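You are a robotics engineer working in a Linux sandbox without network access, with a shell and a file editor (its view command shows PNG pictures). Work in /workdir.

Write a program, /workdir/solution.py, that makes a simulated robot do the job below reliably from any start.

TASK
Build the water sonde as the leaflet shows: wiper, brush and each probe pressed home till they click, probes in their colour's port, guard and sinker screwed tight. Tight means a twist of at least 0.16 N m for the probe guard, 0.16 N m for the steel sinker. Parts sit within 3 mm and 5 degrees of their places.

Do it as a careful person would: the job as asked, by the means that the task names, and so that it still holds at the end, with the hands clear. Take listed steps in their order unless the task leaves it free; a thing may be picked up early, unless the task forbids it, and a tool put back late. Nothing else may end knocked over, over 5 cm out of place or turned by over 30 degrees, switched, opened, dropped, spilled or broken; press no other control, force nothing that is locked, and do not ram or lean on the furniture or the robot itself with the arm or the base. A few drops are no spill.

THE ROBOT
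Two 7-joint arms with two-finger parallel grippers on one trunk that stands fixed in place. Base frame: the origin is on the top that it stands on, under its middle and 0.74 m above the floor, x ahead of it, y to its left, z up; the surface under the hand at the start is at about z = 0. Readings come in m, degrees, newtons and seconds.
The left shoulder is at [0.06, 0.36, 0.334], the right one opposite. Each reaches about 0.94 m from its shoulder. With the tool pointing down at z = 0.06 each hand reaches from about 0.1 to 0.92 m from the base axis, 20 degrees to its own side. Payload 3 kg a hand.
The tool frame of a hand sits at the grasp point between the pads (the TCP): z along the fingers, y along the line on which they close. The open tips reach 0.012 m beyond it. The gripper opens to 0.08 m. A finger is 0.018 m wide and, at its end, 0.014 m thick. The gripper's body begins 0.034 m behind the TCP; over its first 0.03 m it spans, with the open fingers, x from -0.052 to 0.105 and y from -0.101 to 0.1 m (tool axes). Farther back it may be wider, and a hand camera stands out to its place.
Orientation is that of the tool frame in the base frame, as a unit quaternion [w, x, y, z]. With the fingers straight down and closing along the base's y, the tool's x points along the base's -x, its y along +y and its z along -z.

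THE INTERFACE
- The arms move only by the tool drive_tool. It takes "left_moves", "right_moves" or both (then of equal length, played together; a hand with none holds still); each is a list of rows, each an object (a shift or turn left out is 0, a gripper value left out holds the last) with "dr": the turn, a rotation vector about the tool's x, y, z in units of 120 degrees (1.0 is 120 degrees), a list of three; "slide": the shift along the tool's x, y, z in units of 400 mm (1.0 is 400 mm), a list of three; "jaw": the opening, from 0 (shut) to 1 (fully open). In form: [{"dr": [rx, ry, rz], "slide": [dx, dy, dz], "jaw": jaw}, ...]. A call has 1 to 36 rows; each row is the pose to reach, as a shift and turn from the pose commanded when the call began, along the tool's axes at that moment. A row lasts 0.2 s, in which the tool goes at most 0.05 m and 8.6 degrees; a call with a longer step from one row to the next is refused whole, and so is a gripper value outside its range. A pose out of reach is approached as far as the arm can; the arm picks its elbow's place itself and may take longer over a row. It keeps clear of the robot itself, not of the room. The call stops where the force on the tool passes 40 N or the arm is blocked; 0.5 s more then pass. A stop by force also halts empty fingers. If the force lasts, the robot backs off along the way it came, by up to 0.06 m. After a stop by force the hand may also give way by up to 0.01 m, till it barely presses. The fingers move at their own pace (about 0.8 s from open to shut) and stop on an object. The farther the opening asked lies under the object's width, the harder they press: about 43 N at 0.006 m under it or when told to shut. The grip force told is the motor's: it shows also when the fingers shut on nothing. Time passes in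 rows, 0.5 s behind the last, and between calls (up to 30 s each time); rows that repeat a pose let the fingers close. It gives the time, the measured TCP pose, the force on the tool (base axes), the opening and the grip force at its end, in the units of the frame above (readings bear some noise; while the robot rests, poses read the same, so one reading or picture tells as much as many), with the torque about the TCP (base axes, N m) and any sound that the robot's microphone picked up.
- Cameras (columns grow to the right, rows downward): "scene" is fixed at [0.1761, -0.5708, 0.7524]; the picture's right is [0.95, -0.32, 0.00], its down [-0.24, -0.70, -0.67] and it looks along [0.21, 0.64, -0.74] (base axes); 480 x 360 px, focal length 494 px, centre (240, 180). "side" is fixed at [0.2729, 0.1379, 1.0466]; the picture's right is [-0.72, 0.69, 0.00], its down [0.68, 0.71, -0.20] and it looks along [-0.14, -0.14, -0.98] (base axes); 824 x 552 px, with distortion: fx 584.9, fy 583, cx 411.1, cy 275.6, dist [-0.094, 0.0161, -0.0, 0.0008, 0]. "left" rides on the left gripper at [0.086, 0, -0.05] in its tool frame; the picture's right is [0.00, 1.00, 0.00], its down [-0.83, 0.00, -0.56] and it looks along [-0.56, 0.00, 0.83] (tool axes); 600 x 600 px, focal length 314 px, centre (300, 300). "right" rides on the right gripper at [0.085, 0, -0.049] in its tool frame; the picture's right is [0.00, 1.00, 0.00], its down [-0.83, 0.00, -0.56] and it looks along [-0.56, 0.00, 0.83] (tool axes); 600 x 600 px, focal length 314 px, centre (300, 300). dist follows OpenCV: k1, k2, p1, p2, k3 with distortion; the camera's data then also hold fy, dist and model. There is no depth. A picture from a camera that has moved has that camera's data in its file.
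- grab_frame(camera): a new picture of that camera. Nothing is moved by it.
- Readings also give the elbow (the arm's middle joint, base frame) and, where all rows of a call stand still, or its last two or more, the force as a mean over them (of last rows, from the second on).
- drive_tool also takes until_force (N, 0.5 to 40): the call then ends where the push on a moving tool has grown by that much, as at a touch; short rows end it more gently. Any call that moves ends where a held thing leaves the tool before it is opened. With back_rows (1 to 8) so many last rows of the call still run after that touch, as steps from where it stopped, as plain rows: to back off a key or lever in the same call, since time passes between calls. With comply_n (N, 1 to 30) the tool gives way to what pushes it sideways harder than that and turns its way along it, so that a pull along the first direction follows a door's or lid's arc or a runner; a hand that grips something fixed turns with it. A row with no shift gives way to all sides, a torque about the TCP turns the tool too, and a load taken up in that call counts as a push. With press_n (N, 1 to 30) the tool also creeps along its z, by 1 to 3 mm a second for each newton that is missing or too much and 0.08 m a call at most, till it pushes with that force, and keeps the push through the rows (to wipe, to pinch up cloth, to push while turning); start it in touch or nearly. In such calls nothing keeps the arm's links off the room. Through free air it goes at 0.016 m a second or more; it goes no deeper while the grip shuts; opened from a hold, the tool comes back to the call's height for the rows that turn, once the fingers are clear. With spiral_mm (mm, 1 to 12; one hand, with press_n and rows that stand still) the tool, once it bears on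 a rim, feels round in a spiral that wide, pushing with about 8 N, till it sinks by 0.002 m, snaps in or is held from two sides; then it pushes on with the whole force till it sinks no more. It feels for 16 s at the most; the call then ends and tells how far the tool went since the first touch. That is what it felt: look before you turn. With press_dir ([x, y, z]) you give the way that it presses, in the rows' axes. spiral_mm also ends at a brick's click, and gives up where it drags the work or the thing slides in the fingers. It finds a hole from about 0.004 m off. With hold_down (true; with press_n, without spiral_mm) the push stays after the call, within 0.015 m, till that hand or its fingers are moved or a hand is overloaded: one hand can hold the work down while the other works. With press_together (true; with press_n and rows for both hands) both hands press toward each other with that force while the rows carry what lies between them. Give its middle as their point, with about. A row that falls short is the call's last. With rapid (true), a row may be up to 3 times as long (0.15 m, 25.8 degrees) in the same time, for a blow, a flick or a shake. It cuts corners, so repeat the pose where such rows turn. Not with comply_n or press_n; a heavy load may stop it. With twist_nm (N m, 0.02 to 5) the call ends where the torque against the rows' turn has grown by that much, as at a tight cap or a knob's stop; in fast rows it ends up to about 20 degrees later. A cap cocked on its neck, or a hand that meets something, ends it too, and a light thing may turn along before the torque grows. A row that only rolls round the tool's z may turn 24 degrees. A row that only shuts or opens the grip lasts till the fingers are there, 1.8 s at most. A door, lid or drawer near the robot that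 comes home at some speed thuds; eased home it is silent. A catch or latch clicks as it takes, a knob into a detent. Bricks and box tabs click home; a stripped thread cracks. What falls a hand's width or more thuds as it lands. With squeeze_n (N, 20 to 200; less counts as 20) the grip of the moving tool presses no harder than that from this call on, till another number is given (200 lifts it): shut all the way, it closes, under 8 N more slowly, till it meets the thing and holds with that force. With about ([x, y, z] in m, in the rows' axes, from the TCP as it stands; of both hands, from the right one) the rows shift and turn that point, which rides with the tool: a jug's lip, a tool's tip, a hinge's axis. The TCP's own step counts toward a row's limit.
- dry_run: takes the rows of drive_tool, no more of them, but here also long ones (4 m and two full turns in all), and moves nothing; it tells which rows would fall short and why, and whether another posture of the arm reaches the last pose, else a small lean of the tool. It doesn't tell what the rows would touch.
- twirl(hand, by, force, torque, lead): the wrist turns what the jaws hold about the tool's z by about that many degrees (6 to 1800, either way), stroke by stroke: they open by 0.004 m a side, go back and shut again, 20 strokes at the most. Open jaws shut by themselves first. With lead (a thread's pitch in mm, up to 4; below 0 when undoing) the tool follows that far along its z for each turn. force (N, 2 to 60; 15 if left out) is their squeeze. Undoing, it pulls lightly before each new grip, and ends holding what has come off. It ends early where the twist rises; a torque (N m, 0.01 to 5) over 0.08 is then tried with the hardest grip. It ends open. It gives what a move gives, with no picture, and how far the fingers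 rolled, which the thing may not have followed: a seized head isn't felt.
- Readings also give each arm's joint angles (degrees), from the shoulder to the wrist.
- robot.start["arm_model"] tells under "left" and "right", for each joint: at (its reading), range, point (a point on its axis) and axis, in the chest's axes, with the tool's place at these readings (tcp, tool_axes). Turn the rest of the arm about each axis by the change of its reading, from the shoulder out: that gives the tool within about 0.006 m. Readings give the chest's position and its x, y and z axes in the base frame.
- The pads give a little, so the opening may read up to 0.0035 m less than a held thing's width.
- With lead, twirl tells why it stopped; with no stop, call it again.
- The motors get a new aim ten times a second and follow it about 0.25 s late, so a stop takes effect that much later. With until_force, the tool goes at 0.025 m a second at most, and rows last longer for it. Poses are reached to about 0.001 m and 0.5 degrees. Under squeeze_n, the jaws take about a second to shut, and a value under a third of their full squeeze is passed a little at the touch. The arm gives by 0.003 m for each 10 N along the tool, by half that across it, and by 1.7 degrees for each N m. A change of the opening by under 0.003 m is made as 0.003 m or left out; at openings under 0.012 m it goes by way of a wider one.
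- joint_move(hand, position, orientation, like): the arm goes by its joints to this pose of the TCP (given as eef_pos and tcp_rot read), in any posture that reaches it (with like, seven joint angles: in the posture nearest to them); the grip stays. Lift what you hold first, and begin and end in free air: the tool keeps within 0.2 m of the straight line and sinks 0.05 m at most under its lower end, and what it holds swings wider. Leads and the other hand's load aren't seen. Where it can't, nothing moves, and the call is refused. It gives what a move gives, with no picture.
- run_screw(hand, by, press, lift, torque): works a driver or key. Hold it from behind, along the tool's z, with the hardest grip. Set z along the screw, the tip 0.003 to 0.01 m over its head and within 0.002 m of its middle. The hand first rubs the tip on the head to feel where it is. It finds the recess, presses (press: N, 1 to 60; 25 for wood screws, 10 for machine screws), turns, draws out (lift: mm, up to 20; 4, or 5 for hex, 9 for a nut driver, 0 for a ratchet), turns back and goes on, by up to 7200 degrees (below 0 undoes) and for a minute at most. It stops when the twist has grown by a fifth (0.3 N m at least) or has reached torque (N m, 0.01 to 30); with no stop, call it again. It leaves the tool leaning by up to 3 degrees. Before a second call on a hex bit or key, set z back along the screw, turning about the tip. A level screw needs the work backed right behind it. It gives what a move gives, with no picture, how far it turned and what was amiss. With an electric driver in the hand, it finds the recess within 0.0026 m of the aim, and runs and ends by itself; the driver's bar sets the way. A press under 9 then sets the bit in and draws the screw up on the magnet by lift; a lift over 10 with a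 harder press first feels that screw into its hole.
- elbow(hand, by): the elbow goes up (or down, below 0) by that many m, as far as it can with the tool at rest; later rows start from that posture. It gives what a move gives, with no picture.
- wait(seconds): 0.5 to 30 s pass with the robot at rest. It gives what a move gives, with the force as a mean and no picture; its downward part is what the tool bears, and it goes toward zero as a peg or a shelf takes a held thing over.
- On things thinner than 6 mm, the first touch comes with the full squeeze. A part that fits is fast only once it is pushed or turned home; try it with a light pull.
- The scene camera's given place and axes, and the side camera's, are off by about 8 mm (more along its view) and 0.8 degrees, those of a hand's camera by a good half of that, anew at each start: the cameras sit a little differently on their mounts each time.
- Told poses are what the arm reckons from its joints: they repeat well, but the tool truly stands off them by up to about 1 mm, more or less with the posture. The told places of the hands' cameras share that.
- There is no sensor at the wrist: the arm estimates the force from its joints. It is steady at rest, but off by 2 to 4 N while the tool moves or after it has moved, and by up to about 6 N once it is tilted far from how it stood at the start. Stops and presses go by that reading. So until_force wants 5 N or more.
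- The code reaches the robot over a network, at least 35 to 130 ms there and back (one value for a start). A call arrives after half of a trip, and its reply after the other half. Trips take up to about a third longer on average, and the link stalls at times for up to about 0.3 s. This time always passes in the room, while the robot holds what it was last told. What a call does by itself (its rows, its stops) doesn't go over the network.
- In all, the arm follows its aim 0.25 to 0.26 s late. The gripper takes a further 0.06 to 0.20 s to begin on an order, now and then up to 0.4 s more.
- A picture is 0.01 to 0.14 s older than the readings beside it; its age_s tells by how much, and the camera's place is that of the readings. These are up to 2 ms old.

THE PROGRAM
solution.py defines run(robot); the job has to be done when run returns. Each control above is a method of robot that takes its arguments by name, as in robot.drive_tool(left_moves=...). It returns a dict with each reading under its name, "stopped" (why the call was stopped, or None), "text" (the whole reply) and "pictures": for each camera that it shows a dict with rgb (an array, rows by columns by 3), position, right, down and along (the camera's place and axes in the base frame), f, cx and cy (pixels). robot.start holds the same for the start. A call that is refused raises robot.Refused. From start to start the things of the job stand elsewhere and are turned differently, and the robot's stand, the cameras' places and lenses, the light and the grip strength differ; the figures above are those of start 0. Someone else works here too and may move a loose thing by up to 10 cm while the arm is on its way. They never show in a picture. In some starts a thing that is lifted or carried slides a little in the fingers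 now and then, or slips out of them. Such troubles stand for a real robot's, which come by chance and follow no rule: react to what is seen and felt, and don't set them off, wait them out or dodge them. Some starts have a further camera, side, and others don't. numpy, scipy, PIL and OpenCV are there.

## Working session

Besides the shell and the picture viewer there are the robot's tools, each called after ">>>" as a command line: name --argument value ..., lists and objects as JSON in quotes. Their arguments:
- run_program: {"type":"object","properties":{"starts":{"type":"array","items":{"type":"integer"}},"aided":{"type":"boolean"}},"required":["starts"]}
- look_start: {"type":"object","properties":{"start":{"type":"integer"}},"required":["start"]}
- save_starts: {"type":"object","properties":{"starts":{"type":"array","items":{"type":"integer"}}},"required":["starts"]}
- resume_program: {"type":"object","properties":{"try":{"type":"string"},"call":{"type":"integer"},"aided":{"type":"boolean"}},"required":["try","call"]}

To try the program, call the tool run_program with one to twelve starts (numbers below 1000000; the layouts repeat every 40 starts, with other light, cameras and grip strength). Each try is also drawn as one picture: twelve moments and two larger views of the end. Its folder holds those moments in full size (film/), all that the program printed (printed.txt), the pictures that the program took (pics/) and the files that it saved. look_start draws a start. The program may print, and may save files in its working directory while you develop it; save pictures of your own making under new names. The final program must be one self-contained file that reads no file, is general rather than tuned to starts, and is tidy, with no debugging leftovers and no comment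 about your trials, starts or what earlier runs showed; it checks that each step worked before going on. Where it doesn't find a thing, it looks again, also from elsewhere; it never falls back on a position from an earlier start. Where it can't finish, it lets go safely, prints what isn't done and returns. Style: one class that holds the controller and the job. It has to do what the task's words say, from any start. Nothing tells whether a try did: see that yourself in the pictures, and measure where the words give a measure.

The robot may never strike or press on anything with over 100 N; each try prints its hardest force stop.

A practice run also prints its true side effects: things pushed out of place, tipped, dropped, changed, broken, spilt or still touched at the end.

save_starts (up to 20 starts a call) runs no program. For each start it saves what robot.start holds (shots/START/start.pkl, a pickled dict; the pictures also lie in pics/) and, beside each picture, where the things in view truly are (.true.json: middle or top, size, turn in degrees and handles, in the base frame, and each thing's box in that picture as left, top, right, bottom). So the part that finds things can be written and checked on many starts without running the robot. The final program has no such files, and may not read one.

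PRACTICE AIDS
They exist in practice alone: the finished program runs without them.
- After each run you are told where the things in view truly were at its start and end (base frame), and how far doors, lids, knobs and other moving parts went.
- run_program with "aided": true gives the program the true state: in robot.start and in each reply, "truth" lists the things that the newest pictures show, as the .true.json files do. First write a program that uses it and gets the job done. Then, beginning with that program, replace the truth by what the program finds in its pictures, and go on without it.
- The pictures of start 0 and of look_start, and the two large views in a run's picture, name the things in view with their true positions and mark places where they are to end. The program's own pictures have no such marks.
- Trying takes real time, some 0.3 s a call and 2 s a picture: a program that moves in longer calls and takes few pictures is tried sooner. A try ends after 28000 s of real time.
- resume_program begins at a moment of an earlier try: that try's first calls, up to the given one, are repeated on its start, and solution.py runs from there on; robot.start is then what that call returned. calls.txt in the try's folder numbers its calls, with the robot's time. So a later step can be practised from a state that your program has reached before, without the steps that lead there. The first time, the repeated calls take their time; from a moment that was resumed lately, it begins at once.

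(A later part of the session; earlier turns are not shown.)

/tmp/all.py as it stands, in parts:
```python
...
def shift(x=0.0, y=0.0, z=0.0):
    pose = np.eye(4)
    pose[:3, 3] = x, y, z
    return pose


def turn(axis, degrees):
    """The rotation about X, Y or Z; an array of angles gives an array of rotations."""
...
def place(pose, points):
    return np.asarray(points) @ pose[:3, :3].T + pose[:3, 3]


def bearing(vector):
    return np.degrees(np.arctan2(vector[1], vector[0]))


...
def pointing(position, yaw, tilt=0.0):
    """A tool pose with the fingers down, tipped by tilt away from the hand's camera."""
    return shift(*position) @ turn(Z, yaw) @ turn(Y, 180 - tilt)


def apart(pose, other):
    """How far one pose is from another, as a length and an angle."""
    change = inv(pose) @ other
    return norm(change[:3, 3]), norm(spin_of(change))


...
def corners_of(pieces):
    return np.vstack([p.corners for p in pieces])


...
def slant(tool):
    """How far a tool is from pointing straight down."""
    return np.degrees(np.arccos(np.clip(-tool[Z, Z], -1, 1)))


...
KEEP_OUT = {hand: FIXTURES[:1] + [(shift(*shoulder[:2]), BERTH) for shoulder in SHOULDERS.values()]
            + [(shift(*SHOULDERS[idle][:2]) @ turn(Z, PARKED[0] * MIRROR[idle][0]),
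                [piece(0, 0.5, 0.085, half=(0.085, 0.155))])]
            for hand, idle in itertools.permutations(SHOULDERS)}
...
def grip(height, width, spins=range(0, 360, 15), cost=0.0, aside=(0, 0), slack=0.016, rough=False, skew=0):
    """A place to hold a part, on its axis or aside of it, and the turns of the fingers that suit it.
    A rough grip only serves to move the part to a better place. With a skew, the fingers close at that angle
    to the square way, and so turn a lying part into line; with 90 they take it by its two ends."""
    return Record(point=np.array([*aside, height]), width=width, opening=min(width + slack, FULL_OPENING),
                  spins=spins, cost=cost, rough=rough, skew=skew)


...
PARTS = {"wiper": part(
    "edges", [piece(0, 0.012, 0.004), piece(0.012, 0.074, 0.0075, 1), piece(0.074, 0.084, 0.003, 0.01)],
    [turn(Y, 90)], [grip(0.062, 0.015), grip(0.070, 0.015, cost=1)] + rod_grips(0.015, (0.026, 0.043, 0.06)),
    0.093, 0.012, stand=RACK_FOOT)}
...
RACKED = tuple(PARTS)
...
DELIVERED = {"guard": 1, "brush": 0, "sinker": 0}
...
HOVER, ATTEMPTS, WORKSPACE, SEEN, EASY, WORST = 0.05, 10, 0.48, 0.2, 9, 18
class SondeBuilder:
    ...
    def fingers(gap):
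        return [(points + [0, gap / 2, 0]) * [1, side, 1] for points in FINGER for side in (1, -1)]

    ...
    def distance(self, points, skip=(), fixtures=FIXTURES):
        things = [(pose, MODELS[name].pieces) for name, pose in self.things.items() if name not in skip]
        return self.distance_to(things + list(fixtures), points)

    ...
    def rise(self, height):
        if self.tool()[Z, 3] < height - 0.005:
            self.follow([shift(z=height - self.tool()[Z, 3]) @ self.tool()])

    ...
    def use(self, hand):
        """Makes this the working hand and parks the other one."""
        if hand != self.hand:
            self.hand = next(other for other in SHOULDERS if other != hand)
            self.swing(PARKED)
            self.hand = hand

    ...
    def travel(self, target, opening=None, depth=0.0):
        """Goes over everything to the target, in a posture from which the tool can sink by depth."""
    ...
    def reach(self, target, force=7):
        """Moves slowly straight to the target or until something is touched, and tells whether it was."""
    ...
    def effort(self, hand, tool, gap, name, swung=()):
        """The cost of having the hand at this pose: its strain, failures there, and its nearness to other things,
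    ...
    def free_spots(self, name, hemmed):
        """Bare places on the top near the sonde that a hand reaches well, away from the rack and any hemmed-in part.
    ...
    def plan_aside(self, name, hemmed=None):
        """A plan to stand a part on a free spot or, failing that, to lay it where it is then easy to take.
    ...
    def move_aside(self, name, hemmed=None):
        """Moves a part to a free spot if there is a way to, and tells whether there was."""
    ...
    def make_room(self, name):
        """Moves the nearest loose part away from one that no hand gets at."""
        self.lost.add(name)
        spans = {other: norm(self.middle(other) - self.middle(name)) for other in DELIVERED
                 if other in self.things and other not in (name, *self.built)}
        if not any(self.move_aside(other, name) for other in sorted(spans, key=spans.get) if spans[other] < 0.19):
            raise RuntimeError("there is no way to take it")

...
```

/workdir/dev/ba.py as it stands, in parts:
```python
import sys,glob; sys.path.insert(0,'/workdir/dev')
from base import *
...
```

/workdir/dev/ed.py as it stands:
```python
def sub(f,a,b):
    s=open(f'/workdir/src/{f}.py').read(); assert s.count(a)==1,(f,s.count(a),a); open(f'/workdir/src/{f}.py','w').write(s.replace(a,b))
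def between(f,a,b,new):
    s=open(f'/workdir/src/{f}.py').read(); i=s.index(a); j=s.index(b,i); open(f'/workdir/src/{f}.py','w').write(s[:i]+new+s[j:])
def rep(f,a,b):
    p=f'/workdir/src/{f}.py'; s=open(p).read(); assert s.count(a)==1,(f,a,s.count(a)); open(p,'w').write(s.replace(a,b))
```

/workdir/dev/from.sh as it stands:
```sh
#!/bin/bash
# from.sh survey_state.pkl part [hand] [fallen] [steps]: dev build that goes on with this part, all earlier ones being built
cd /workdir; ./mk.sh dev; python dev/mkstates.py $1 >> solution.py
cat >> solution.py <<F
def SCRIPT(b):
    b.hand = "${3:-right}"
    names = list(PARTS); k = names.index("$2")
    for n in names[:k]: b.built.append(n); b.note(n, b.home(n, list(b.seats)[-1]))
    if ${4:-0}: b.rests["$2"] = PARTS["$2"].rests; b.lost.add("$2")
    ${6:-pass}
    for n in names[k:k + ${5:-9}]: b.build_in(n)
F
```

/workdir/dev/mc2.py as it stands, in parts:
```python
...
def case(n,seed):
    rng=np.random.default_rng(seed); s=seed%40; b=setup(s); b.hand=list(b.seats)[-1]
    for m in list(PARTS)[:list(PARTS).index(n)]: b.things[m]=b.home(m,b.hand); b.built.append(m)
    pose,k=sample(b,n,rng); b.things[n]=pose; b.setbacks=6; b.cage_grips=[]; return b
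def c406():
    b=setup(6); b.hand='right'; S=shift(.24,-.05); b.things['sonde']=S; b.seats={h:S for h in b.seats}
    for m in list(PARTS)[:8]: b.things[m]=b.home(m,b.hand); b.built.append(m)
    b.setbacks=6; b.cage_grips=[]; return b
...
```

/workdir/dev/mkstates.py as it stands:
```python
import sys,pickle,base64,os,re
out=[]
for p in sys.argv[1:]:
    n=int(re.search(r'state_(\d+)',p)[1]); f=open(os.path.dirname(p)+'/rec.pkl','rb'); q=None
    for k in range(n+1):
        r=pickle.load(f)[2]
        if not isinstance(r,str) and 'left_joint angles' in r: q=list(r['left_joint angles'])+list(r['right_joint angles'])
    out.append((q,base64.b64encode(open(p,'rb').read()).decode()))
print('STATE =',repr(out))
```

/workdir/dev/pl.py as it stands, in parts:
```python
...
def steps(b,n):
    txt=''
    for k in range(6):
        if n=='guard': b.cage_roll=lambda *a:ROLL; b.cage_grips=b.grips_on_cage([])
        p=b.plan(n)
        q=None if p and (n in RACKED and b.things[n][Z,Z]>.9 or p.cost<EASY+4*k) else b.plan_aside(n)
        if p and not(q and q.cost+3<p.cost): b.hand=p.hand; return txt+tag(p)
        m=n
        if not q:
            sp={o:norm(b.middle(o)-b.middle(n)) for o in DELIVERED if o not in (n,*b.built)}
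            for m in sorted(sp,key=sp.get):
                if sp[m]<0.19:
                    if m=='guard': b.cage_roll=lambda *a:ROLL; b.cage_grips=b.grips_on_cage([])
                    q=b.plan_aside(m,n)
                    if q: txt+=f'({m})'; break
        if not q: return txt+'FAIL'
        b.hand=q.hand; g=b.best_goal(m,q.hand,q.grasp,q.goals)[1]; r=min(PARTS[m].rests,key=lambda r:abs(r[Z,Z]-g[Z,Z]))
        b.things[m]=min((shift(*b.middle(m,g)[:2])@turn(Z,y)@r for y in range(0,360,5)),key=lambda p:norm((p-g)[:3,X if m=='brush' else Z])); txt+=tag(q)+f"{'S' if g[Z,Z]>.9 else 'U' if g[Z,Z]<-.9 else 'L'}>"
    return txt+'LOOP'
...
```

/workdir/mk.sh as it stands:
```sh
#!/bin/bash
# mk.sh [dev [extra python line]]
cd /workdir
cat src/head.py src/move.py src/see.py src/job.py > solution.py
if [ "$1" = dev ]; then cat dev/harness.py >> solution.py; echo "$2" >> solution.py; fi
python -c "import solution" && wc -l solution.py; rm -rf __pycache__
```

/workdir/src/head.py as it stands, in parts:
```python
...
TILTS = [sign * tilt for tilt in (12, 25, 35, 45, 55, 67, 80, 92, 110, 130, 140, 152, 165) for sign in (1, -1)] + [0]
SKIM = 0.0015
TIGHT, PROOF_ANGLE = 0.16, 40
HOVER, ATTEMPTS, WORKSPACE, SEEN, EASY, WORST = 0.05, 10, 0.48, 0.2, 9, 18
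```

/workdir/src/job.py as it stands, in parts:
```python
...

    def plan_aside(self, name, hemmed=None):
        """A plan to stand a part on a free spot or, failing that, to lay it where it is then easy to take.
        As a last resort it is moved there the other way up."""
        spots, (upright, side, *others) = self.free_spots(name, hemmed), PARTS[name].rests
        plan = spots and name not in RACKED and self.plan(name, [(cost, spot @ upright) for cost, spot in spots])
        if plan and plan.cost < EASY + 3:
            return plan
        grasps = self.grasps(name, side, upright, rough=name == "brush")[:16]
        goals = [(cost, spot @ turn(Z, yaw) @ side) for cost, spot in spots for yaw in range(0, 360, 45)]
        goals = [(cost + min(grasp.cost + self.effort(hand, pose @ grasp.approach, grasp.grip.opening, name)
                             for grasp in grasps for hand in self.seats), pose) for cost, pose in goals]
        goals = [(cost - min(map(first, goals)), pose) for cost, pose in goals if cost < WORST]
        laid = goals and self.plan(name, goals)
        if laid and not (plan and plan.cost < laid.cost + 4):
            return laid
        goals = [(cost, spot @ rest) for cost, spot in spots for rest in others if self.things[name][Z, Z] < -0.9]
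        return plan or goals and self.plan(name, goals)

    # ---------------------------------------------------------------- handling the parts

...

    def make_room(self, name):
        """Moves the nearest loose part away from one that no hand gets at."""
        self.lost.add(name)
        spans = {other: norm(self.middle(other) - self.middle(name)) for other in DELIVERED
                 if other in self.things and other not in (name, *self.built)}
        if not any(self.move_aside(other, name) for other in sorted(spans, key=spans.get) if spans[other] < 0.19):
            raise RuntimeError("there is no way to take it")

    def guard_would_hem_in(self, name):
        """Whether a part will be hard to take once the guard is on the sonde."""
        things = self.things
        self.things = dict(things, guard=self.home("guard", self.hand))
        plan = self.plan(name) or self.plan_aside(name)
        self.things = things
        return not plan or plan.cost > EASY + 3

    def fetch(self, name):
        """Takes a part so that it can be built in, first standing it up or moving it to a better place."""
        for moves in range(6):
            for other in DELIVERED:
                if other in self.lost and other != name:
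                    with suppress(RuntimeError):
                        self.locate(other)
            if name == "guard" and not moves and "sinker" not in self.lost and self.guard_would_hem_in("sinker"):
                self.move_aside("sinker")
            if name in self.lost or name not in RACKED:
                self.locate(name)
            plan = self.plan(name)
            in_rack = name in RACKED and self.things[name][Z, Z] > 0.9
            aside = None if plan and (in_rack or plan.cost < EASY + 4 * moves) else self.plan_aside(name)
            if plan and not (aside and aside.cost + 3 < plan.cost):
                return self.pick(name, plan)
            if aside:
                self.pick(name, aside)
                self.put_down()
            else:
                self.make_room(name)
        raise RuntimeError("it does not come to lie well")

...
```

```bash
cd /workdir; cat > /tmp/e5.py <<'EOF'
import sys; sys.path.insert(0,'/workdir/dev')
from ed import *
between('job','''    def plan_aside(self''','''    # ---------------------------------------------------------------- handling the parts''','''    def plan_aside(self, name, hemmed=None, easy=EASY):
        """A plan to stand a part on a free spot or, failing that, to lay it anew where it is then easy to take.
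        As a last resort a part that is upside down is moved as it is."""
        spots, (upright, side, *others), now = self.free_spots(name, hemmed), PARTS[name].rests, self.things[name]
        plan = spots and name not in RACKED and self.plan(name, [(cost, spot @ upright) for cost, spot in spots])
        if plan and plan.cost < easy + 3:
            return plan
        grasps = self.grasps(name, side, upright, rough=name == "brush")[:16]
        goals = [(cost, spot @ turn(Z, yaw) @ side) for cost, spot in spots for yaw in range(0, 360, 45)]
        goals = [(cost + min(grasp.cost + self.effort(hand, pose @ grasp.approach, grasp.grip.opening, name)
                             for grasp in grasps for hand in self.seats), pose)
                 for cost, pose in goals if max(np.divide(apart(pose, now), (0.03, 25))) > 1]
        goals = [(cost - min(map(first, goals)), pose) for cost, pose in goals if cost < WORST]
        laid = goals and self.plan(name, goals)
        if laid and not (plan and plan.cost < laid.cost + 4):
            return laid
        goals = [(cost, spot @ rest) for cost, spot in spots for rest in others if now[Z, Z] < -0.9]
        return plan or goals and self.plan(name, goals)

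''')
rep('job','''            plan = self.plan(name)
            in_rack''','''            plan, easy = self.plan(name), EASY + 4 * moves
            in_rack''')
rep('job','''            aside = None if plan and (in_rack or plan.cost < EASY + 4 * moves) else self.plan_aside(name)''',
'''            aside = None if plan and (in_rack or plan.cost < easy) else self.plan_aside(name, easy=easy)''')
EOF
/tmp/py /tmp/e5.py; sed -i 's/p.cost<EASY+4\*k) else b.plan_aside(n)/p.cost<EASY+4*k) else b.plan_aside(n,easy=EASY+4*k)/' dev/pl.py; awk 'length>120' src/*.py; export OMP_NUM_THREADS=1 OPENBLAS_NUM_THREADS=1; /tmp/py /workdir/dev/mc.py sinker 29;  dev/from.sh runs/065_start406/state_survey.pkl sinker right 1
```

```text
sinker 29 rest 1 at [ 0.07 -0.03] rel [-0.22  0.07] yaw -138 gap 0.001 lx[90]-55:11L>l45~:12S>r-12:5 27s
1649 solution.pyTraceback (most recent call last):
  File "/workdir/dev/mkstates.py", line 4, in <module>
    n=int(re.search(r'state_(\d+)',p)[1]); f=open(os.path.dirname(p)+'/rec.pkl','rb'); q=None
          ~~~~~~~~~~~~~~~~~~~~~~~~~~~^^^
TypeError: 'NoneType' object is not subscriptable
```

>>> resume_program --try "064_start406" --call 372 --aided true

```text
start 406: the program crashed; ended at 670 s after 0 calls; force stops 0; side effects: none; picture: runs/066_start406/film.png
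truly, at the start (base frame, m): wiper motor middle [0.259, 0.1, 0.052], turned -110.0 degrees; acidity probe middle [0.323, 0.13, 0.047], turned -110.0 degrees; conductivity probe middle [0.293, 0.194, 0.047], turned -110.0 degrees; oxygen probe middle [0.306, 0.083, 0.047], turned -110.0 degrees; turbidity probe middle [0.276, 0.147, 0.047], turned -110.0 degrees; nitrate probe middle [0.34, 0.177, 0.047], turned -110.0 degrees; wiper brush middle [0.323, -0.185, 0.008], turned 162.0 degrees; probe guard middle [0.223, -0.332, 0.043], turned -3.0 degrees; steel sinker middle [0.135, -0.025, 0.011], turned 33.0 degrees; leaflet middle [0.527, 0.017, 0.133], turned -99.0 degrees; bleed knob middle [0.34, 0.41, 0.01], turned -90.0 degrees
truly, at the end (base frame, m): wiper motor middle [0.24, -0.05, 0.135], turned 168.0 degrees; acidity probe middle [0.211, -0.05, 0.13], turned 160.0 degrees; conductivity probe middle [0.231, -0.078, 0.13], turned -155.0 degrees; oxygen probe middle [0.263, -0.067, 0.13], turned -21.0 degrees; turbidity probe middle [0.263, -0.033, 0.13], turned 142.0 degrees; nitrate probe middle [0.231, -0.023, 0.13], turned -1.0 degrees; wiper brush middle [0.241, -0.05, 0.176], turned 90.0 degrees; probe guard middle [0.24, -0.05, 0.161], turned 140.0 degrees; steel sinker middle [0.162, -0.005, 0.021], turned -169.0 degrees; probe block middle [0.3, 0.138, 0.011], turned -110.0 degrees; leaflet middle [0.527, 0.017, 0.133], turned -99.0 degrees; flow valve middle [0.195, 0.391, 0.025], turned -90.0 degrees; extraction cartridge middle [0.245, 0.391, 0.047], turned -90.0 degrees
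Traceback (most recent call last):
  File "solution.py", line 1645, in run
    else: b = Dev(Recorder(robot))
              ~~~^^^^^^^^^^^^^^^^^
  File "solution.py", line 252, in __init__
    self.mounts = {hand: inv(self.tool(hand)) @ self.told_camera(robot.start["pictures"][hand])
                                                                 ~~~~~~~~~~~~~~~~~~~~~~~^^^^^^
KeyError: 'left'
```

```bash
cd /workdir; cp runs/065_start406/state_survey.pkl runs/065_start406/state_52.pkl; cp runs/065_start413/state_survey.pkl runs/065_start413/state_55.pkl; dev/from.sh runs/065_start406/state_52.pkl sinker right 1
```

```text
1649 solution.py
```

>>> resume_program --try "064_start406" --call 371 --aided true

```text
start 406: the program ran to its end; ended at 692 s after 40 calls; force stops 0; side effects: none; picture: runs/067_start406/film.png
truly, at the start (base frame, m): wiper motor middle [0.259, 0.1, 0.052], turned -110.0 degrees; acidity probe middle [0.323, 0.13, 0.047], turned -110.0 degrees; conductivity probe middle [0.293, 0.194, 0.047], turned -110.0 degrees; oxygen probe middle [0.306, 0.083, 0.047], turned -110.0 degrees; turbidity probe middle [0.276, 0.147, 0.047], turned -110.0 degrees; nitrate probe middle [0.34, 0.177, 0.047], turned -110.0 degrees; wiper brush middle [0.323, -0.185, 0.008], turned 162.0 degrees; probe guard middle [0.223, -0.332, 0.043], turned -3.0 degrees; steel sinker middle [0.135, -0.025, 0.011], turned 33.0 degrees; leaflet middle [0.527, 0.017, 0.133], turned -99.0 degrees; bleed knob middle [0.34, 0.41, 0.01], turned -90.0 degrees
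truly, at the end (base frame, m): wiper motor middle [0.24, -0.05, 0.135], turned 168.0 degrees; acidity probe middle [0.211, -0.05, 0.13], turned 160.0 degrees; conductivity probe middle [0.231, -0.078, 0.13], turned -155.0 degrees; oxygen probe middle [0.263, -0.067, 0.13], turned -21.0 degrees; turbidity probe middle [0.263, -0.033, 0.13], turned 142.0 degrees; nitrate probe middle [0.231, -0.023, 0.13], turned -1.0 degrees; wiper brush middle [0.241, -0.05, 0.176], turned 90.0 degrees; probe guard middle [0.24, -0.05, 0.161], turned 140.0 degrees; steel sinker middle [0.162, -0.005, 0.021], turned -169.0 degrees; probe block middle [0.3, 0.138, 0.011], turned -110.0 degrees; leaflet middle [0.527, 0.017, 0.133], turned -99.0 degrees; flow valve middle [0.195, 0.391, 0.025], turned -90.0 degrees; extraction cartridge middle [0.245, 0.391, 0.047], turned -90.0 degrees
Trouble with the sinker: a pose is out of reach
Trouble with the sinker: a pose is out of reach
Trouble with the sinker: a pose is out of reach
Trouble with the sinker: a pose is out of reach
Trouble with the sinker: a pose is out of reach
Trouble with the sinker: a pose is out of reach
Trouble with the sinker: a pose is out of reach
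Trouble with the sinker: a pose is out of reach
Trouble with the sinker: a pose is out of reach
Trouble with the sinker: a pose is out of reach
Traceback (most recent call last):
  File "solution.py", line 1646, in run
    try: SCRIPT(b) if SCRIPT else b.work()
         ~~~~~~^^^
  File "solution.py", line 1657, in SCRIPT
    for n in names[k:k + 9]: b.build_in(n)
                             ~~~~~~~~~~^^^
  File "solution.py", line 1628, in build_in
    log("=====", name, "after call", s.robot.n); pickle.dump(s.state(), open(f"state_{s.robot.n}.pkl", "wb")); super().build_in(name)
                                                                                                               ~~~~~~~~~~~~~~~~^^^^^^
  File "solution.py", line 1530, in build_in
    raise RuntimeError(trouble)
RuntimeError: sinker: a pose is out of reach

time 691.4
```

```bash
cd /workdir; d=$(ls -d runs/067_*); grep -v "^  #" $d/log.txt | cut -c1-150 | head -60; grep -E "leant|STOP" $d/log.txt | cut -c1-200
```

```text
note wiper [ 0.2402 -0.0503  0.093 ] err[0.2 -0.3 0.0] yaw 89.9 true 168.0 tilt 0
note red probe [ 0.2312 -0.0778  0.093 ] err[0.2 0.2 0.0] yaw 71.9 true -155.0 tilt 0
note yellow probe [ 0.2636 -0.0674  0.093 ] err[0.6 -0.4 0.0] yaw 143.9 true -21.0 tilt 0
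note green probe [ 0.2637 -0.0333  0.093 ] err[0.7 -0.3 0.0] yaw -144.1 true 142.0 tilt 1
note blue probe [ 0.2112 -0.0502  0.093 ] err[0.2 -0.2 0.0] yaw -0.1 true 160.0 tilt 0
note purple probe [ 0.2313 -0.0227  0.093 ] err[0.3 0.3 0.0] yaw -72.1 true -1.0 tilt 0
note brush [ 0.2402 -0.0503  0.168 ] err[-0.8 -0.3 -0.2] yaw 89.9 true 90.0 tilt 0
note guard [ 0.2402 -0.0503  0.0955] err[0.2 -0.3 0.0] yaw 89.9 true 140.0 tilt 0
===== sinker after call 0
RECOVER
RECOVER
RECOVER
RECOVER
RECOVER
RECOVER
RECOVER
RECOVER
RECOVER
```

```bash
cd /workdir; sed -n 9,24p runs/067_start406/log.txt | cut -c1-260
```

```text
===== sinker after call 0
  #1 t670.1 r 1  p[0.4140 -0.6770 0.4499] F[-1 -2 1] Tz-0.03 g0.08 q[32 -38 -57 118 -31 84 -2]
  #2 t672.7 r JM  p[0.2440 -0.0456 0.4497] F[0 -1 -1] Tz-0.06 g0.08 q[51 -29 8 128 1 90 -20]
  #3 dry right hand would fall short: row 7, 8, 9, 10, 11, 12, 13, 14, 15, 16, 17, 18, 19, 20, 21, 22, 23, 24, 25, 26 (row 7: the arm would meet the other arm; short by 0.003 m and 0.0 degrees; no clear posture reaches the last pose from here)
  #4 dry right hand would fall short: row 7, 8, 9, 10, 11, 12, 13, 14, 15, 16, 17, 18, 19, 20, 21, 22, 23, 24, 25, 26 (row 7: the arm would meet the other arm; short by 0.003 m and 0.0 degrees; no clear posture reaches the last pose from here)
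RECOVER
  #5 dry right hand would fall short: row 7, 8, 9, 10, 11, 12, 13, 14, 15, 16, 17, 18, 19, 20, 21, 22, 23, 24, 25, 26 (row 7: the arm would meet the other arm; short by 0.003 m and 0.0 degrees; no clear posture reaches the last pose from here)
  #6 t674.2 r 1  p[0.2444 -0.0454 0.4508] F[-1 -1 -2] Tz-0.11 g0.08 q[51 -29 8 128 0 90 -20]
  #7 t675.0 r JM  p[0.2444 -0.0454 0.4507] F[-1 -1 -1] Tz-0.12 g0.08 q[51 -29 8 128 0 90 -20]
  #8 dry right hand would fall short: row 7, 8, 9, 10, 11, 12, 13, 14, 15, 16, 17, 18, 19, 20, 21, 22, 23, 24, 25, 26 (row 7: the arm would meet the other arm; short by 0.003 m and 0.0 degrees; no clear posture reaches the last pose from here)
RECOVER
  #9 dry right hand would fall short: row 7, 8, 9, 10, 11, 12, 13, 14, 15, 16, 17, 18, 19, 20, 21, 22, 23, 24, 25, 26 (row 7: the arm would meet the other arm; short by 0.003 m and 0.0 degrees; no clear posture reaches the last pose from here)
  #10 t676.2 r 1  p[0.2446 -0.0453 0.4495] F[-0 -1 -1] Tz-0.12 g0.08 q[51 -29 8 128 0 90 -20]
  #11 t677.0 r JM  p[0.2446 -0.0453 0.4496] F[-0 -1 -0] Tz-0.10 g0.08 q[51 -29 8 128 0 90 -20]
  #12 dry right hand would fall short: row 7, 8, 9, 10, 11, 12, 13, 14, 15, 16, 17, 18, 19, 20, 21, 22, 23, 24, 25, 26 (row 7: the arm would meet the other arm; short by 0.003 m and 0.0 degrees; no clear posture reaches the last pose from here)
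RECOVER
```

```bash
cd /workdir; dev/from.sh runs/065_start406/state_52.pkl sinker left 1
```

```text
1649 solution.py
```

>>> resume_program --try "064_start406" --call 371 --aided true

```text
start 406: the program ran to its end; ended at 1366 s after 306 calls; force stops 0; side effects: none; picture: runs/068_start406/film.png
truly, at the start (base frame, m): wiper motor middle [0.259, 0.1, 0.052], turned -110.0 degrees; acidity probe middle [0.323, 0.13, 0.047], turned -110.0 degrees; conductivity probe middle [0.293, 0.194, 0.047], turned -110.0 degrees; oxygen probe middle [0.306, 0.083, 0.047], turned -110.0 degrees; turbidity probe middle [0.276, 0.147, 0.047], turned -110.0 degrees; nitrate probe middle [0.34, 0.177, 0.047], turned -110.0 degrees; wiper brush middle [0.323, -0.185, 0.008], turned 162.0 degrees; probe guard middle [0.223, -0.332, 0.043], turned -3.0 degrees; steel sinker middle [0.135, -0.025, 0.011], turned 33.0 degrees; leaflet middle [0.527, 0.017, 0.133], turned -99.0 degrees; bleed knob middle [0.34, 0.41, 0.01], turned -90.0 degrees
truly, at the end (base frame, m): acidity probe middle [0.211, -0.05, 0.13], turned 160.0 degrees; conductivity probe middle [0.231, -0.078, 0.13], turned -155.0 degrees; oxygen probe middle [0.263, -0.067, 0.13], turned -21.0 degrees; turbidity probe middle [0.263, -0.033, 0.13], turned 142.0 degrees; nitrate probe middle [0.231, -0.023, 0.13], turned -1.0 degrees; probe guard middle [0.24, -0.05, 0.161], turned 140.0 degrees; steel sinker middle [0.162, -0.005, 0.021], turned -169.0 degrees; leaflet middle [0.527, 0.017, 0.133], turned -99.0 degrees; probe block middle [0.3, 0.138, 0.011], turned -110.0 degrees; leaflet middle [0.554, 0.69, 0.133], turned -90.0 degrees
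Trouble with the sinker: there is no way to take it
Trouble with the sinker: there is no way to take it
Trouble with the sinker: there is no way to take it
Trouble with the sinker: there is no way to take it
Trouble with the sinker: there is no way to take it
Trouble with the sinker: there is no way to take it
Trouble with the sinker: there is no way to take it
Trouble with the sinker: there is no way to take it
Trouble with the sinker: there is no way to take it
Trouble with the sinker: it is not found
Traceback (most recent call last):
  File "solution.py", line 1646, in run
    try: SCRIPT(b) if SCRIPT else b.work()
         ~~~~~~^^^
  File "solution.py", line 1657, in SCRIPT
    for n in names[k:k + 9]: b.build_in(n)
                             ~~~~~~~~~~^^^
  File "solution.py", line 1628, in build_in
    log("=====", name, "after call", s.robot.n); pickle.dump(s.state(), open(f"state_{s.robot.n}.pkl", "wb")); super().build_in(name)
                                                                                                               ~~~~~~~~~~~~~~~~^^^^^^
  File "solution.py", line 1530, in build_in
    raise RuntimeError(trouble)
RuntimeError: sinker: it is not found

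time 1366.0
```

```bash
cd /workdir; d=$(ls -d runs/068_*); grep -v "^  #" $d/log.txt | cut -c1-150 | sed -n 9,60p; grep -E "leant|STOP" $d/log.txt | cut -c1-200
```

```text
===== sinker after call 0
find sinker [3, 6] r0.47 err[9.8 -9.7 -0.2] yaw -0.1 true -169.0 tilt 90
note sinker [ 0.1608 -0.0147  0.0208] err[9.8 -9.7 -0.2] yaw -0.1 true -169.0 tilt 90
find sinker [11, 16, 21] r0.16 err[-2.8 -2.9 -10.0] yaw 0.0 true -169.0 tilt 90
find sinker [11, 16, 21] r0.40 err[-0.9 0.6 -0.2] yaw 101.2 true -169.0 tilt 90
find sinker [11, 16, 21] r0.20 err[-1.8 -0.7 -10.0] yaw 0.0 true -169.0 tilt 90
note sinker [ 0.1632 -0.0152  0.0208] err[-0.9 0.6 -0.2] yaw 101.2 true -169.0 tilt 90
plan sinker 0 None 0.0s
plan sinker 2 None 2.0s
plan sinker 9 None 2.5s
RECOVER
find sinker [27, 30] r0.43 err[9.8 -14.3 -0.2] yaw -1.2 true -169.0 tilt 90
note sinker [ 0.1608 -0.0191  0.0208] err[9.8 -14.3 -0.2] yaw -1.2 true -169.0 tilt 90
find sinker [33, 38, 43] r0.16 err[-2.3 -2.9 -10.0] yaw 0.0 true -169.0 tilt 90
find sinker [33, 38, 43] r0.40 err[-0.9 0.5 -0.2] yaw 101.2 true -169.0 tilt 90
find sinker [33, 38, 43] r0.19 err[-1.9 -0.6 -10.0] yaw 0.0 true -169.0 tilt 90
note sinker [ 0.1633 -0.0153  0.0208] err[-0.9 0.5 -0.2] yaw 101.2 true -169.0 tilt 90
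plan sinker 0 None 0.0s
plan sinker 2 None 2.3s
plan sinker 9 None 2.4s
RECOVER
find sinker [49, 52] r0.42 err[9.8 -11.2 -0.2] yaw -0.8 true -169.0 tilt 90
note sinker [ 0.1608 -0.0161  0.0208] err[9.8 -11.2 -0.2] yaw -0.8 true -169.0 tilt 90
find sinker [57, 62, 67] r0.16 err[1.6 -0.9 -10.0] yaw 0.0 true -169.0 tilt 90
find sinker [57, 62, 67] r0.41 err[-0.9 0.4 -0.2] yaw 101.7 true -169.0 tilt 90
find sinker [57, 62, 67] r0.19 err[-2.2 -0.8 -10.0] yaw 0.0 true -169.0 tilt 90
note sinker [ 0.1633 -0.0153  0.0208] err[-0.9 0.4 -0.2] yaw 101.7 true -169.0 tilt 90
plan sinker 0 None 0.0s
plan sinker 2 None 2.0s
plan sinker 9 None 2.3s
RECOVER
find sinker [73, 76] r0.43 err[8.8 -10.6 -0.2] yaw 179.6 true -169.0 tilt 90
note sinker [ 0.1818 -0.0157  0.0208] err[8.8 -10.6 -0.2] yaw 179.6 true -169.0 tilt 90
find sinker [81, 86, 91] r0.17 err[-1.6 -2.9 -10.0] yaw 0.0 true -169.0 tilt 90
find sinker [81, 86, 91] r0.40 err[-0.9 0.3 -0.2] yaw 101.2 true -169.0 tilt 90
find sinker [81, 86, 91] r0.21 err[0.8 -0.0 -10.0] yaw 0.0 true -169.0 tilt 90
note sinker [ 0.1632 -0.0155  0.0208] err[-0.9 0.3 -0.2] yaw 101.2 true -169.0 tilt 90
plan sinker 0 None 0.0s
plan sinker 2 None 2.2s
plan sinker 9 None 2.3s
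RECOVER
find sinker [97, 100] r0.43 err[9.9 -1.0 -0.2] yaw 0.3 true -169.0 tilt 90
note sinker [ 0.1609 -0.0061  0.0208] err[9.9 -1.0 -0.2] yaw 0.3 true -169.0 tilt 90
find sinker [103, 106, 111] r0.16 err[-1.6 -2.7 -10.0] yaw 0.0 true -169.0 tilt 90
find sinker [103, 106, 111] r0.40 err[-0.7 0.4 -0.2] yaw 100.9 true -169.0 tilt 90
find sinker [103, 106, 111] r0.21 err[-1.3 -2.8 -10.0] yaw 0.0 true -169.0 tilt 90
note sinker [ 0.1634 -0.0154  0.0208] err[-0.7 0.4 -0.2] yaw 100.9 true -169.0 tilt 90
plan sinker 0 None 0.0s
plan sinker 2 None 2.0s
plan sinker 9 None 2.3s
RECOVER
find sinker [117, 120] r0.41 err[8.8 -11.7 -0.2] yaw 179.6 true -169.0 tilt 90
```

```bash
cd /workdir; cat > /tmp/e6.py <<'EOF'
import sys; sys.path.insert(0,'/workdir/dev')
from ed import *
rep('job','''    # ---------------------------------------------------------------- handling the parts
''','''    def plan_nudge(self, name):
        """A plan to push a part along the top with the shut fingertips, to where it has the most room."""
        corners, middle = place(self.things[name], corners_of(PARTS[name].pieces)), self.middle(name)
        tips, best = np.vstack(self.fingers(0)), Record(cost=WORST, hand=None)
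        for way in turn(Z, np.arange(0, 360, 20))[:, :3, X]:
            swept = np.vstack([corners + length * way + (0, 0, 0.002) for length in np.linspace(0.01, NUDGE, 4)])
            if self.distance(swept, (name,)).min() <= 0:
                continue
            gain = 150 * self.distance(middle[None] + NUDGE * way, (name,), KEEP_OUT[self.hand])[0]
            for yaw, tilt, roll in itertools.product(range(0, 360, 30), (0, 20, -20, 45, -45), (0, 25, -25, 45, -45)):
                tool = pointing((0, 0, 0), yaw, tilt) @ turn(X, roll)
                lowest = min(place(tool, tips), key=itemgetter(Z))
                behind = middle + (((corners - middle) @ way).min() - 0.02) * way
                tool = shift(*np.r_[behind[:2], corners[:, Z].min() + 0.008] - lowest) @ tool
                end = shift(*(NUDGE + 0.01) * way) @ tool
                for hand in self.seats:
                    cost = slant(tool) / 12 - gain
                    for pose, pushed in ((tool, None), (end, name)):
                        cost += self.effort(hand, pose, 0, pushed) if cost < best.cost else 0
                    if cost < best.cost:
                        best = Record(cost=cost, hand=hand, start=tool, end=end)
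        return best if best.hand else None

    # ---------------------------------------------------------------- handling the parts
''')
rep('head','''SKIM = 0.0015
''','''SKIM, NUDGE = 0.0015, 0.06
''')
EOF
/tmp/py /tmp/e6.py; cat > /tmp/dn.py <<'EOF'
from mc2 import *
import pl
def test(b,n,label):
    txt=''
    for k in range(3):
        t0=time.time(); p=b.plan_nudge(n)
        if not p: txt+=' no nudge'; break
        d=(p.end-p.start)[:3,3]; d=d/norm(d)*NUDGE
        txt+=f" nudge {p.hand} cost {p.cost:.1f} way {bearing(d):.0f} slant {slant(p.start):.0f} ({time.time()-t0:.0f}s)"
        b.hand=p.hand; b.things[n]=shift(*d)@b.things[n]; keep=dict(b.things); r=steps(b,n); txt+=' -> '+r
        if 'FAIL' not in r: break
        b.things=keep
    print(label,txt,flush=True)
for a in sys.argv[1:]:
    if a=='406':
        b=c406(); b.things['sonde']=b.things['sonde']@turn(Z,0); b.things['sinker']=shift(.161,-.0045)@turn(Z,101)@PARTS['sinker'].rests[1]; test(b,'sinker',a)
    else:
        n={'s':'sinker','g':'guard'}[a[0]]; test(case(n,int(a[1:])),n,a)
EOF
export OMP_NUM_THREADS=1 OPENBLAS_NUM_THREADS=1; (/tmp/py /tmp/dn.py 406 s2 s4 g69 > /tmp/a.txt 2>&1 & /tmp/py /tmp/dn.py s33 s52 g85 > /tmp/b.txt 2>&1; wait); cat /tmp/a.txt /tmp/b.txt
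```

```text
406  no nudge
s2  no nudge
s4  no nudge
g69  no nudge
s33  no nudge
s52  no nudge
g85  nudge right cost 15.1 way 140 slant 50 (10s) -> rx-130:17L>l55:8S>l:1
```

```bash
cd /workdir; cat > /tmp/dn2.py <<'EOF'
from mc2 import *
def dbg(self,name):
    corners, middle = place(self.things[name], corners_of(PARTS[name].pieces)), self.middle(name)
    tips=np.vstack(self.fingers(0))
    for way in turn(Z, np.arange(0, 360, 20))[:, :3, X]:
        swept = np.vstack([corners + length * way + (0, 0, 0.002) for length in np.linspace(0.01, NUDGE, 4)])
        d=self.distance(swept, (name,)).min()
        if d<=0: continue
        res={}
        for yaw, tilt, roll in itertools.product(range(0, 360, 30), (0, 20, -20, 45, -45, 60,-60), (0, 25, -25, 45, -45)):
            tool = pointing((0, 0, 0), yaw, tilt) @ turn(X, roll)
            lowest = min(place(tool, tips), key=itemgetter(Z))
            behind = middle + (((corners - middle) @ way).min() - 0.02) * way
            tool = shift(*np.r_[behind[:2], corners[:, Z].min() + 0.008] - lowest) @ tool
            for hand in self.seats:
                a=self.effort(hand,tool,0,None)
                if a<30:
                    for L in (0,0.03,0.045,0.07):
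                        e=a+(self.effort(hand,shift(*L*way)@tool,0,name) if L else 0)
                        if e<res.get(L,(99,))[0]: res[L]=(round(float(e),1),hand[0],yaw,tilt,roll)
        print('  way %.0f'%bearing(way),'gain %.3f'%self.distance(middle[None] + NUDGE * way, (name,))[0],res,flush=True)
for a in sys.argv[1:]:
    print(a)
    if a=='406':
        b=c406(); b.things['sonde']=b.things['sonde']@turn(Z,0); b.things['sinker']=shift(.161,-.0045)@turn(Z,101)@PARTS['sinker'].rests[1]; dbg(b,'sinker')
    else:
        n={'s':'sinker','g':'guard'}[a[0]]; dbg(case(n,int(a[1:])),n)
EOF
export OMP_NUM_THREADS=1 OPENBLAS_NUM_THREADS=1; (/tmp/py /tmp/dn2.py 406 s2 > /tmp/a.txt 2>&1 & /tmp/py /tmp/dn2.py s4 s33 > /tmp/b.txt 2>&1; wait); cat /tmp/a.txt /tmp/b.txt | cut -c1-190
```

```text
406
  way 80 gain 0.039 {0: (7.9, 'r', 120, -20, 0)}
  way 100 gain 0.048 {}
  way 120 gain 0.058 {}
  way 140 gain 0.050 {}
  way 160 gain 0.040 {}
  way 180 gain 0.036 {}
  way -160 gain 0.040 {}
  way -140 gain 0.053 {0: (3.1, 'r', 60, -45, 25), 0.03: (5.3, 'r', 60, -45, 25), 0.045: (7.0, 'r', 60, -45, 25)}
  way -120 gain 0.051 {0: (1.9, 'r', 60, -45, 25), 0.03: (3.8, 'r', 60, -45, 25), 0.045: (8.5, 'r', 60, -45, 25)}
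  way -100 gain 0.033 {0: (1.9, 'r', 90, -45, 0), 0.03: (3.9, 'r', 60, -45, 25)}
s2
  way 0 gain 0.094 {}
  way 20 gain 0.089 {}
  way 40 gain 0.079 {}
  way 60 gain 0.065 {}
  way 80 gain 0.048 {}
  way 100 gain 0.028 {0: (3.5, 'r', 270, -45, 25)}
  way -120 gain 0.034 {0: (3.6, 'r', 60, -45, -25)}
  way -100 gain 0.053 {}
  way -80 gain 0.069 {}
  way -60 gain 0.082 {}
  way -40 gain 0.091 {}
  way -20 gain 0.095 {}
s4
  way 80 gain 0.029 {}
  way 100 gain 0.034 {}
s33
```

```bash
cd /workdir; cat > /tmp/e7.py <<'EOF'
import sys; sys.path.insert(0,'/workdir/dev')
from ed import *
between('job','''    def plan_nudge(self''','''    # ---------------------------------------------------------------- handling the parts''','''    def plan_nudge(self, name):
        """A plan to push a part a little along the top with the shut fingertips, to where it has the most room."""
        corners, best = place(self.things[name], corners_of(PARTS[name].pieces)), Record(cost=WORST, hand=None)
        middle, fingers = self.middle(name), np.vstack(self.fingers(0))
        for way in turn(Z, np.arange(0, 360, 20))[:, :3, X]:
            swept = np.vstack([corners + length * way + (0, 0, 0.002) for length in (NUDGE / 2, NUDGE)])
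            if self.distance(swept, (name,)).min() <= 0:
                continue
            gain = 150 * self.distance(middle[None] + NUDGE * way, (name,), KEEP_OUT[self.hand])[0]
            for yaw, tilt, roll in itertools.product(range(0, 360, 30), *2 * [(0, 22, -22, 45, -45)]):
                tool = pointing(middle, yaw, tilt) @ turn(X, roll)
                tool = shift(z=corners[:, Z].min() + 0.008 - place(tool, fingers)[:, Z].min()) @ tool
                tips = place(tool, fingers)
                overlap = (tips[tips[:, Z] < corners[:, Z].max()] @ way).max() - (corners @ way).min()
                start, end = (shift(*(length - overlap) * way) @ tool for length in (-0.005, NUDGE))
                for hand in self.seats:
                    cost = slant(tool) / 12 - gain
                    for pose, pushed in ((start, None), (end, name)):
                        cost += self.effort(hand, pose, 0, pushed) if cost < best.cost else 0
                    if cost < best.cost:
                        best = Record(cost=cost, hand=hand, start=start, end=end)
        return best if best.hand else None

''')
rep('head','SKIM, NUDGE = 0.0015, 0.06','SKIM, NUDGE = 0.0015, 0.03')
between('job','''    def make_room(self''','''    def guard_would_hem_in''','''    def make_room(self, name):
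        """Moves the nearest loose part away from one that no hand gets at, or else pushes that one out."""
        self.lost.add(name)
        spans = {other: norm(self.middle(other) - self.middle(name)) for other in DELIVERED
                 if other in self.things and other not in (name, *self.built)}
        if any(self.move_aside(other, name) for other in sorted(spans, key=spans.get) if spans[other] < 0.19):
            return
        plan = self.plan_nudge(name)
        if not plan:
            raise RuntimeError("there is no way to take it")
        self.use(plan.hand)
        self.failures.append((self.hand, plan.start))
        self.rests[name] = PARTS[name].rests
        self.travel(shift(z=HOVER) @ plan.start, 0, HOVER)
        if not self.reach(plan.start):
            self.reach(plan.end)
            self.reach(plan.start)
        self.rise(self.tool()[Z, 3] + HOVER)

''')
EOF
/tmp/py /tmp/e7.py; awk 'length>120' src/*.py; export OMP_NUM_THREADS=1 OPENBLAS_NUM_THREADS=1; (/tmp/py /tmp/dn.py 406 s2 s4 g69 > /tmp/a.txt 2>&1 & /tmp/py /tmp/dn.py s33 s52 g85 > /tmp/b.txt 2>&1; wait); cat /tmp/a.txt /tmp/b.txt; dev/from.sh runs/065_start406/state_52.pkl sinker left 1
```

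```text
406  nudge right cost 1.8 way -140 slant 49 (21s) -> FAIL no nudge
s2  no nudge
s4  nudge left cost 10.1 way -80 slant 22 (5s) -> FAIL no nudge
g69  no nudge
s33  no nudge
s52  no nudge
g85  no nudge
1683 solution.py
```

>>> resume_program --try "064_start406" --call 371 --aided true

```text
start 406: the program ran to its end; ended at 1694 s after 389 calls; force stops 1, the hardest at 40 N; side effects: none; picture: runs/069_start406/film.png
truly, at the start (base frame, m): wiper motor middle [0.259, 0.1, 0.052], turned -110.0 degrees; acidity probe middle [0.323, 0.13, 0.047], turned -110.0 degrees; conductivity probe middle [0.293, 0.194, 0.047], turned -110.0 degrees; oxygen probe middle [0.306, 0.083, 0.047], turned -110.0 degrees; turbidity probe middle [0.276, 0.147, 0.047], turned -110.0 degrees; nitrate probe middle [0.34, 0.177, 0.047], turned -110.0 degrees; wiper brush middle [0.323, -0.185, 0.008], turned 162.0 degrees; probe guard middle [0.223, -0.332, 0.043], turned -3.0 degrees; steel sinker middle [0.135, -0.025, 0.011], turned 33.0 degrees; leaflet middle [0.527, 0.017, 0.133], turned -99.0 degrees; bleed knob middle [0.34, 0.41, 0.01], turned -90.0 degrees
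truly, at the end (base frame, m): wiper motor middle [0.24, -0.05, 0.135], turned 168.0 degrees; acidity probe middle [0.211, -0.05, 0.13], turned 160.0 degrees; conductivity probe middle [0.231, -0.078, 0.13], turned -155.0 degrees; oxygen probe middle [0.263, -0.067, 0.13], turned -21.0 degrees; turbidity probe middle [0.263, -0.033, 0.13], turned 142.0 degrees; nitrate probe middle [0.231, -0.023, 0.13], turned -1.0 degrees; wiper brush middle [0.241, -0.05, 0.176], turned 90.0 degrees; probe guard middle [0.24, -0.05, 0.161], turned 140.0 degrees; steel sinker middle [0.13, -0.029, 0.021], turned -36.0 degrees; probe block middle [0.3, 0.138, 0.011], turned -110.0 degrees; leaflet middle [0.527, 0.017, 0.133], turned -99.0 degrees
Trouble with the sinker: stopped in row 4 (right hand): the force on the tool passed its limit at 40 N (the readings are from after the stop); the commanded pose is now the measured one
Trouble with the sinker: there is no way to take it
Trouble with the sinker: there is no way to take it
Trouble with the sinker: it is not found
Trouble with the sinker: there is no way to take it
Trouble with the sinker: there is no way to take it
Trouble with the sinker: there is no way to take it
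Trouble with the sinker: there is no way to take it
Trouble with the sinker: there is no way to take it
Trouble with the sinker: there is no way to take it
Traceback (most recent call last):
  File "solution.py", line 1680, in run
    try: SCRIPT(b) if SCRIPT else b.work()
         ~~~~~~^^^
  File "solution.py", line 1691, in SCRIPT
    for n in names[k:k + 9]: b.build_in(n)
                             ~~~~~~~~~~^^^
  File "solution.py", line 1662, in build_in
    log("=====", name, "after call", s.robot.n); pickle.dump(s.state(), open(f"state_{s.robot.n}.pkl", "wb")); super().build_in(name)
                                                                                                               ~~~~~~~~~~~~~~~~^^^^^^
  File "solution.py", line 1564, in build_in
    raise RuntimeError(trouble)
RuntimeError: sinker: there is no way to take it

time 1693.5
```

```bash
cd /workdir; d=$(ls -d runs/069_*); grep -v "^  #\|^find" $d/log.txt | cut -c1-150 | sed -n 9,50p; grep -E "leant|STOP" $d/log.txt | cut -c1-200
```

```text
===== sinker after call 0
note sinker [ 0.1815 -0.0242  0.0208] err[8.5 -18.9 -0.2] yaw 178.5 true -169.0 tilt 90
note sinker [ 0.1638 -0.0157  0.0198] err[-0.5 0.1 -1.0] yaw 102.2 true -169.0 tilt 90
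plan sinker 0 None 0.0s
plan sinker 2 None 1.7s
plan sinker 9 None 2.0s
RECOVER
note sinker [ 0.1428 -0.028   0.0208] err[0.7 -0.4 -0.2] yaw 74.6 true -15.0 tilt 90
note sinker [ 0.1428 -0.0275  0.0208] err[0.6 0.1 -0.2] yaw 75.1 true -15.0 tilt 90
plan sinker 0 None 0.0s
plan sinker 2 None 1.9s
plan sinker 9 None 2.3s
note sinker [ 0.1823 -0.0133  0.0208] err[41.3 15.6 -0.2] yaw -179.3 true -36.0 tilt 90
note sinker [0.2526 0.0929 0.0208] err[118.8 111.6 -0.2] yaw -110.5 true -36.0 tilt 90
note sinker [ 0.4553 -0.1199  0.0208] err[315.2 -86.4 -0.2] yaw 156.0 true -36.0 tilt 90
note sinker [ 0.4423 -0.1084  0.0208] err[320.6 -86.6 -0.2] yaw -40.9 true -36.0 tilt 90
plan sinker 0 None 0.0s
plan sinker 2 None 1.3s
plan sinker 9 None 1.5s
RECOVER
note sinker [ 0.4312 -0.1156  0.0208] err[312.1 -88.3 -0.2] yaw -9.1 true -36.0 tilt 90
note sinker [ 0.4299 -0.1172  0.0208] err[310.8 -89.7 -0.2] yaw -8.1 true -36.0 tilt 90
note sinker [ 0.1302 -0.0437  0.0208] err[7.8 -6.7 -0.2] yaw 46.3 true -36.0 tilt 90
note sinker [ 0.1245 -0.0381  0.0208] err[0.9 -0.1 -0.2] yaw 54.7 true -36.0 tilt 90
plan sinker 0 None 0.0s
plan sinker 2 None 1.5s
plan sinker 9 None 1.8s
RECOVER
note sinker [ 0.1818 -0.0781  0.0208] err[40.8 -48.9 -0.2] yaw 179.1 true -36.0 tilt 90
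note sinker [ 0.1604 -0.0748  0.0208] err[41.4 -46.0 -0.2] yaw -0.9 true -36.0 tilt 90
note sinker [ 0.4503 -0.1119  0.022 ] err[320.3 -82.9 -10.0] yaw 0.0 true -36.0 tilt 90
note sinker [ 0.2549 -0.1355  0.0208] err[135.9 -107.1 -0.2] yaw -3.5 true -36.0 tilt 90
note sinker [ 0.1605 -0.0818  0.0208] err[41.5 -53.0 -0.2] yaw -0.7 true -36.0 tilt 90
note sinker [ 0.4307 -0.1107  0.0208] err[311.5 -83.8 -0.2] yaw -11.1 true -36.0 tilt 90
RECOVER
note sinker [ 0.1612 -0.0231  0.0208] err[42.2 6.0 -0.2] yaw 0.6 true -36.0 tilt 90
note sinker [ 0.1241 -0.0382  0.0208] err[0.5 -0.2 -0.2] yaw 54.7 true -36.0 tilt 90
plan sinker 0 None 0.0s
plan sinker 2 None 1.5s
plan sinker 9 None 1.9s
RECOVER
note sinker [ 0.1614 -0.024   0.0208] err[42.4 5.1 -0.2] yaw 0.5 true -36.0 tilt 90
```

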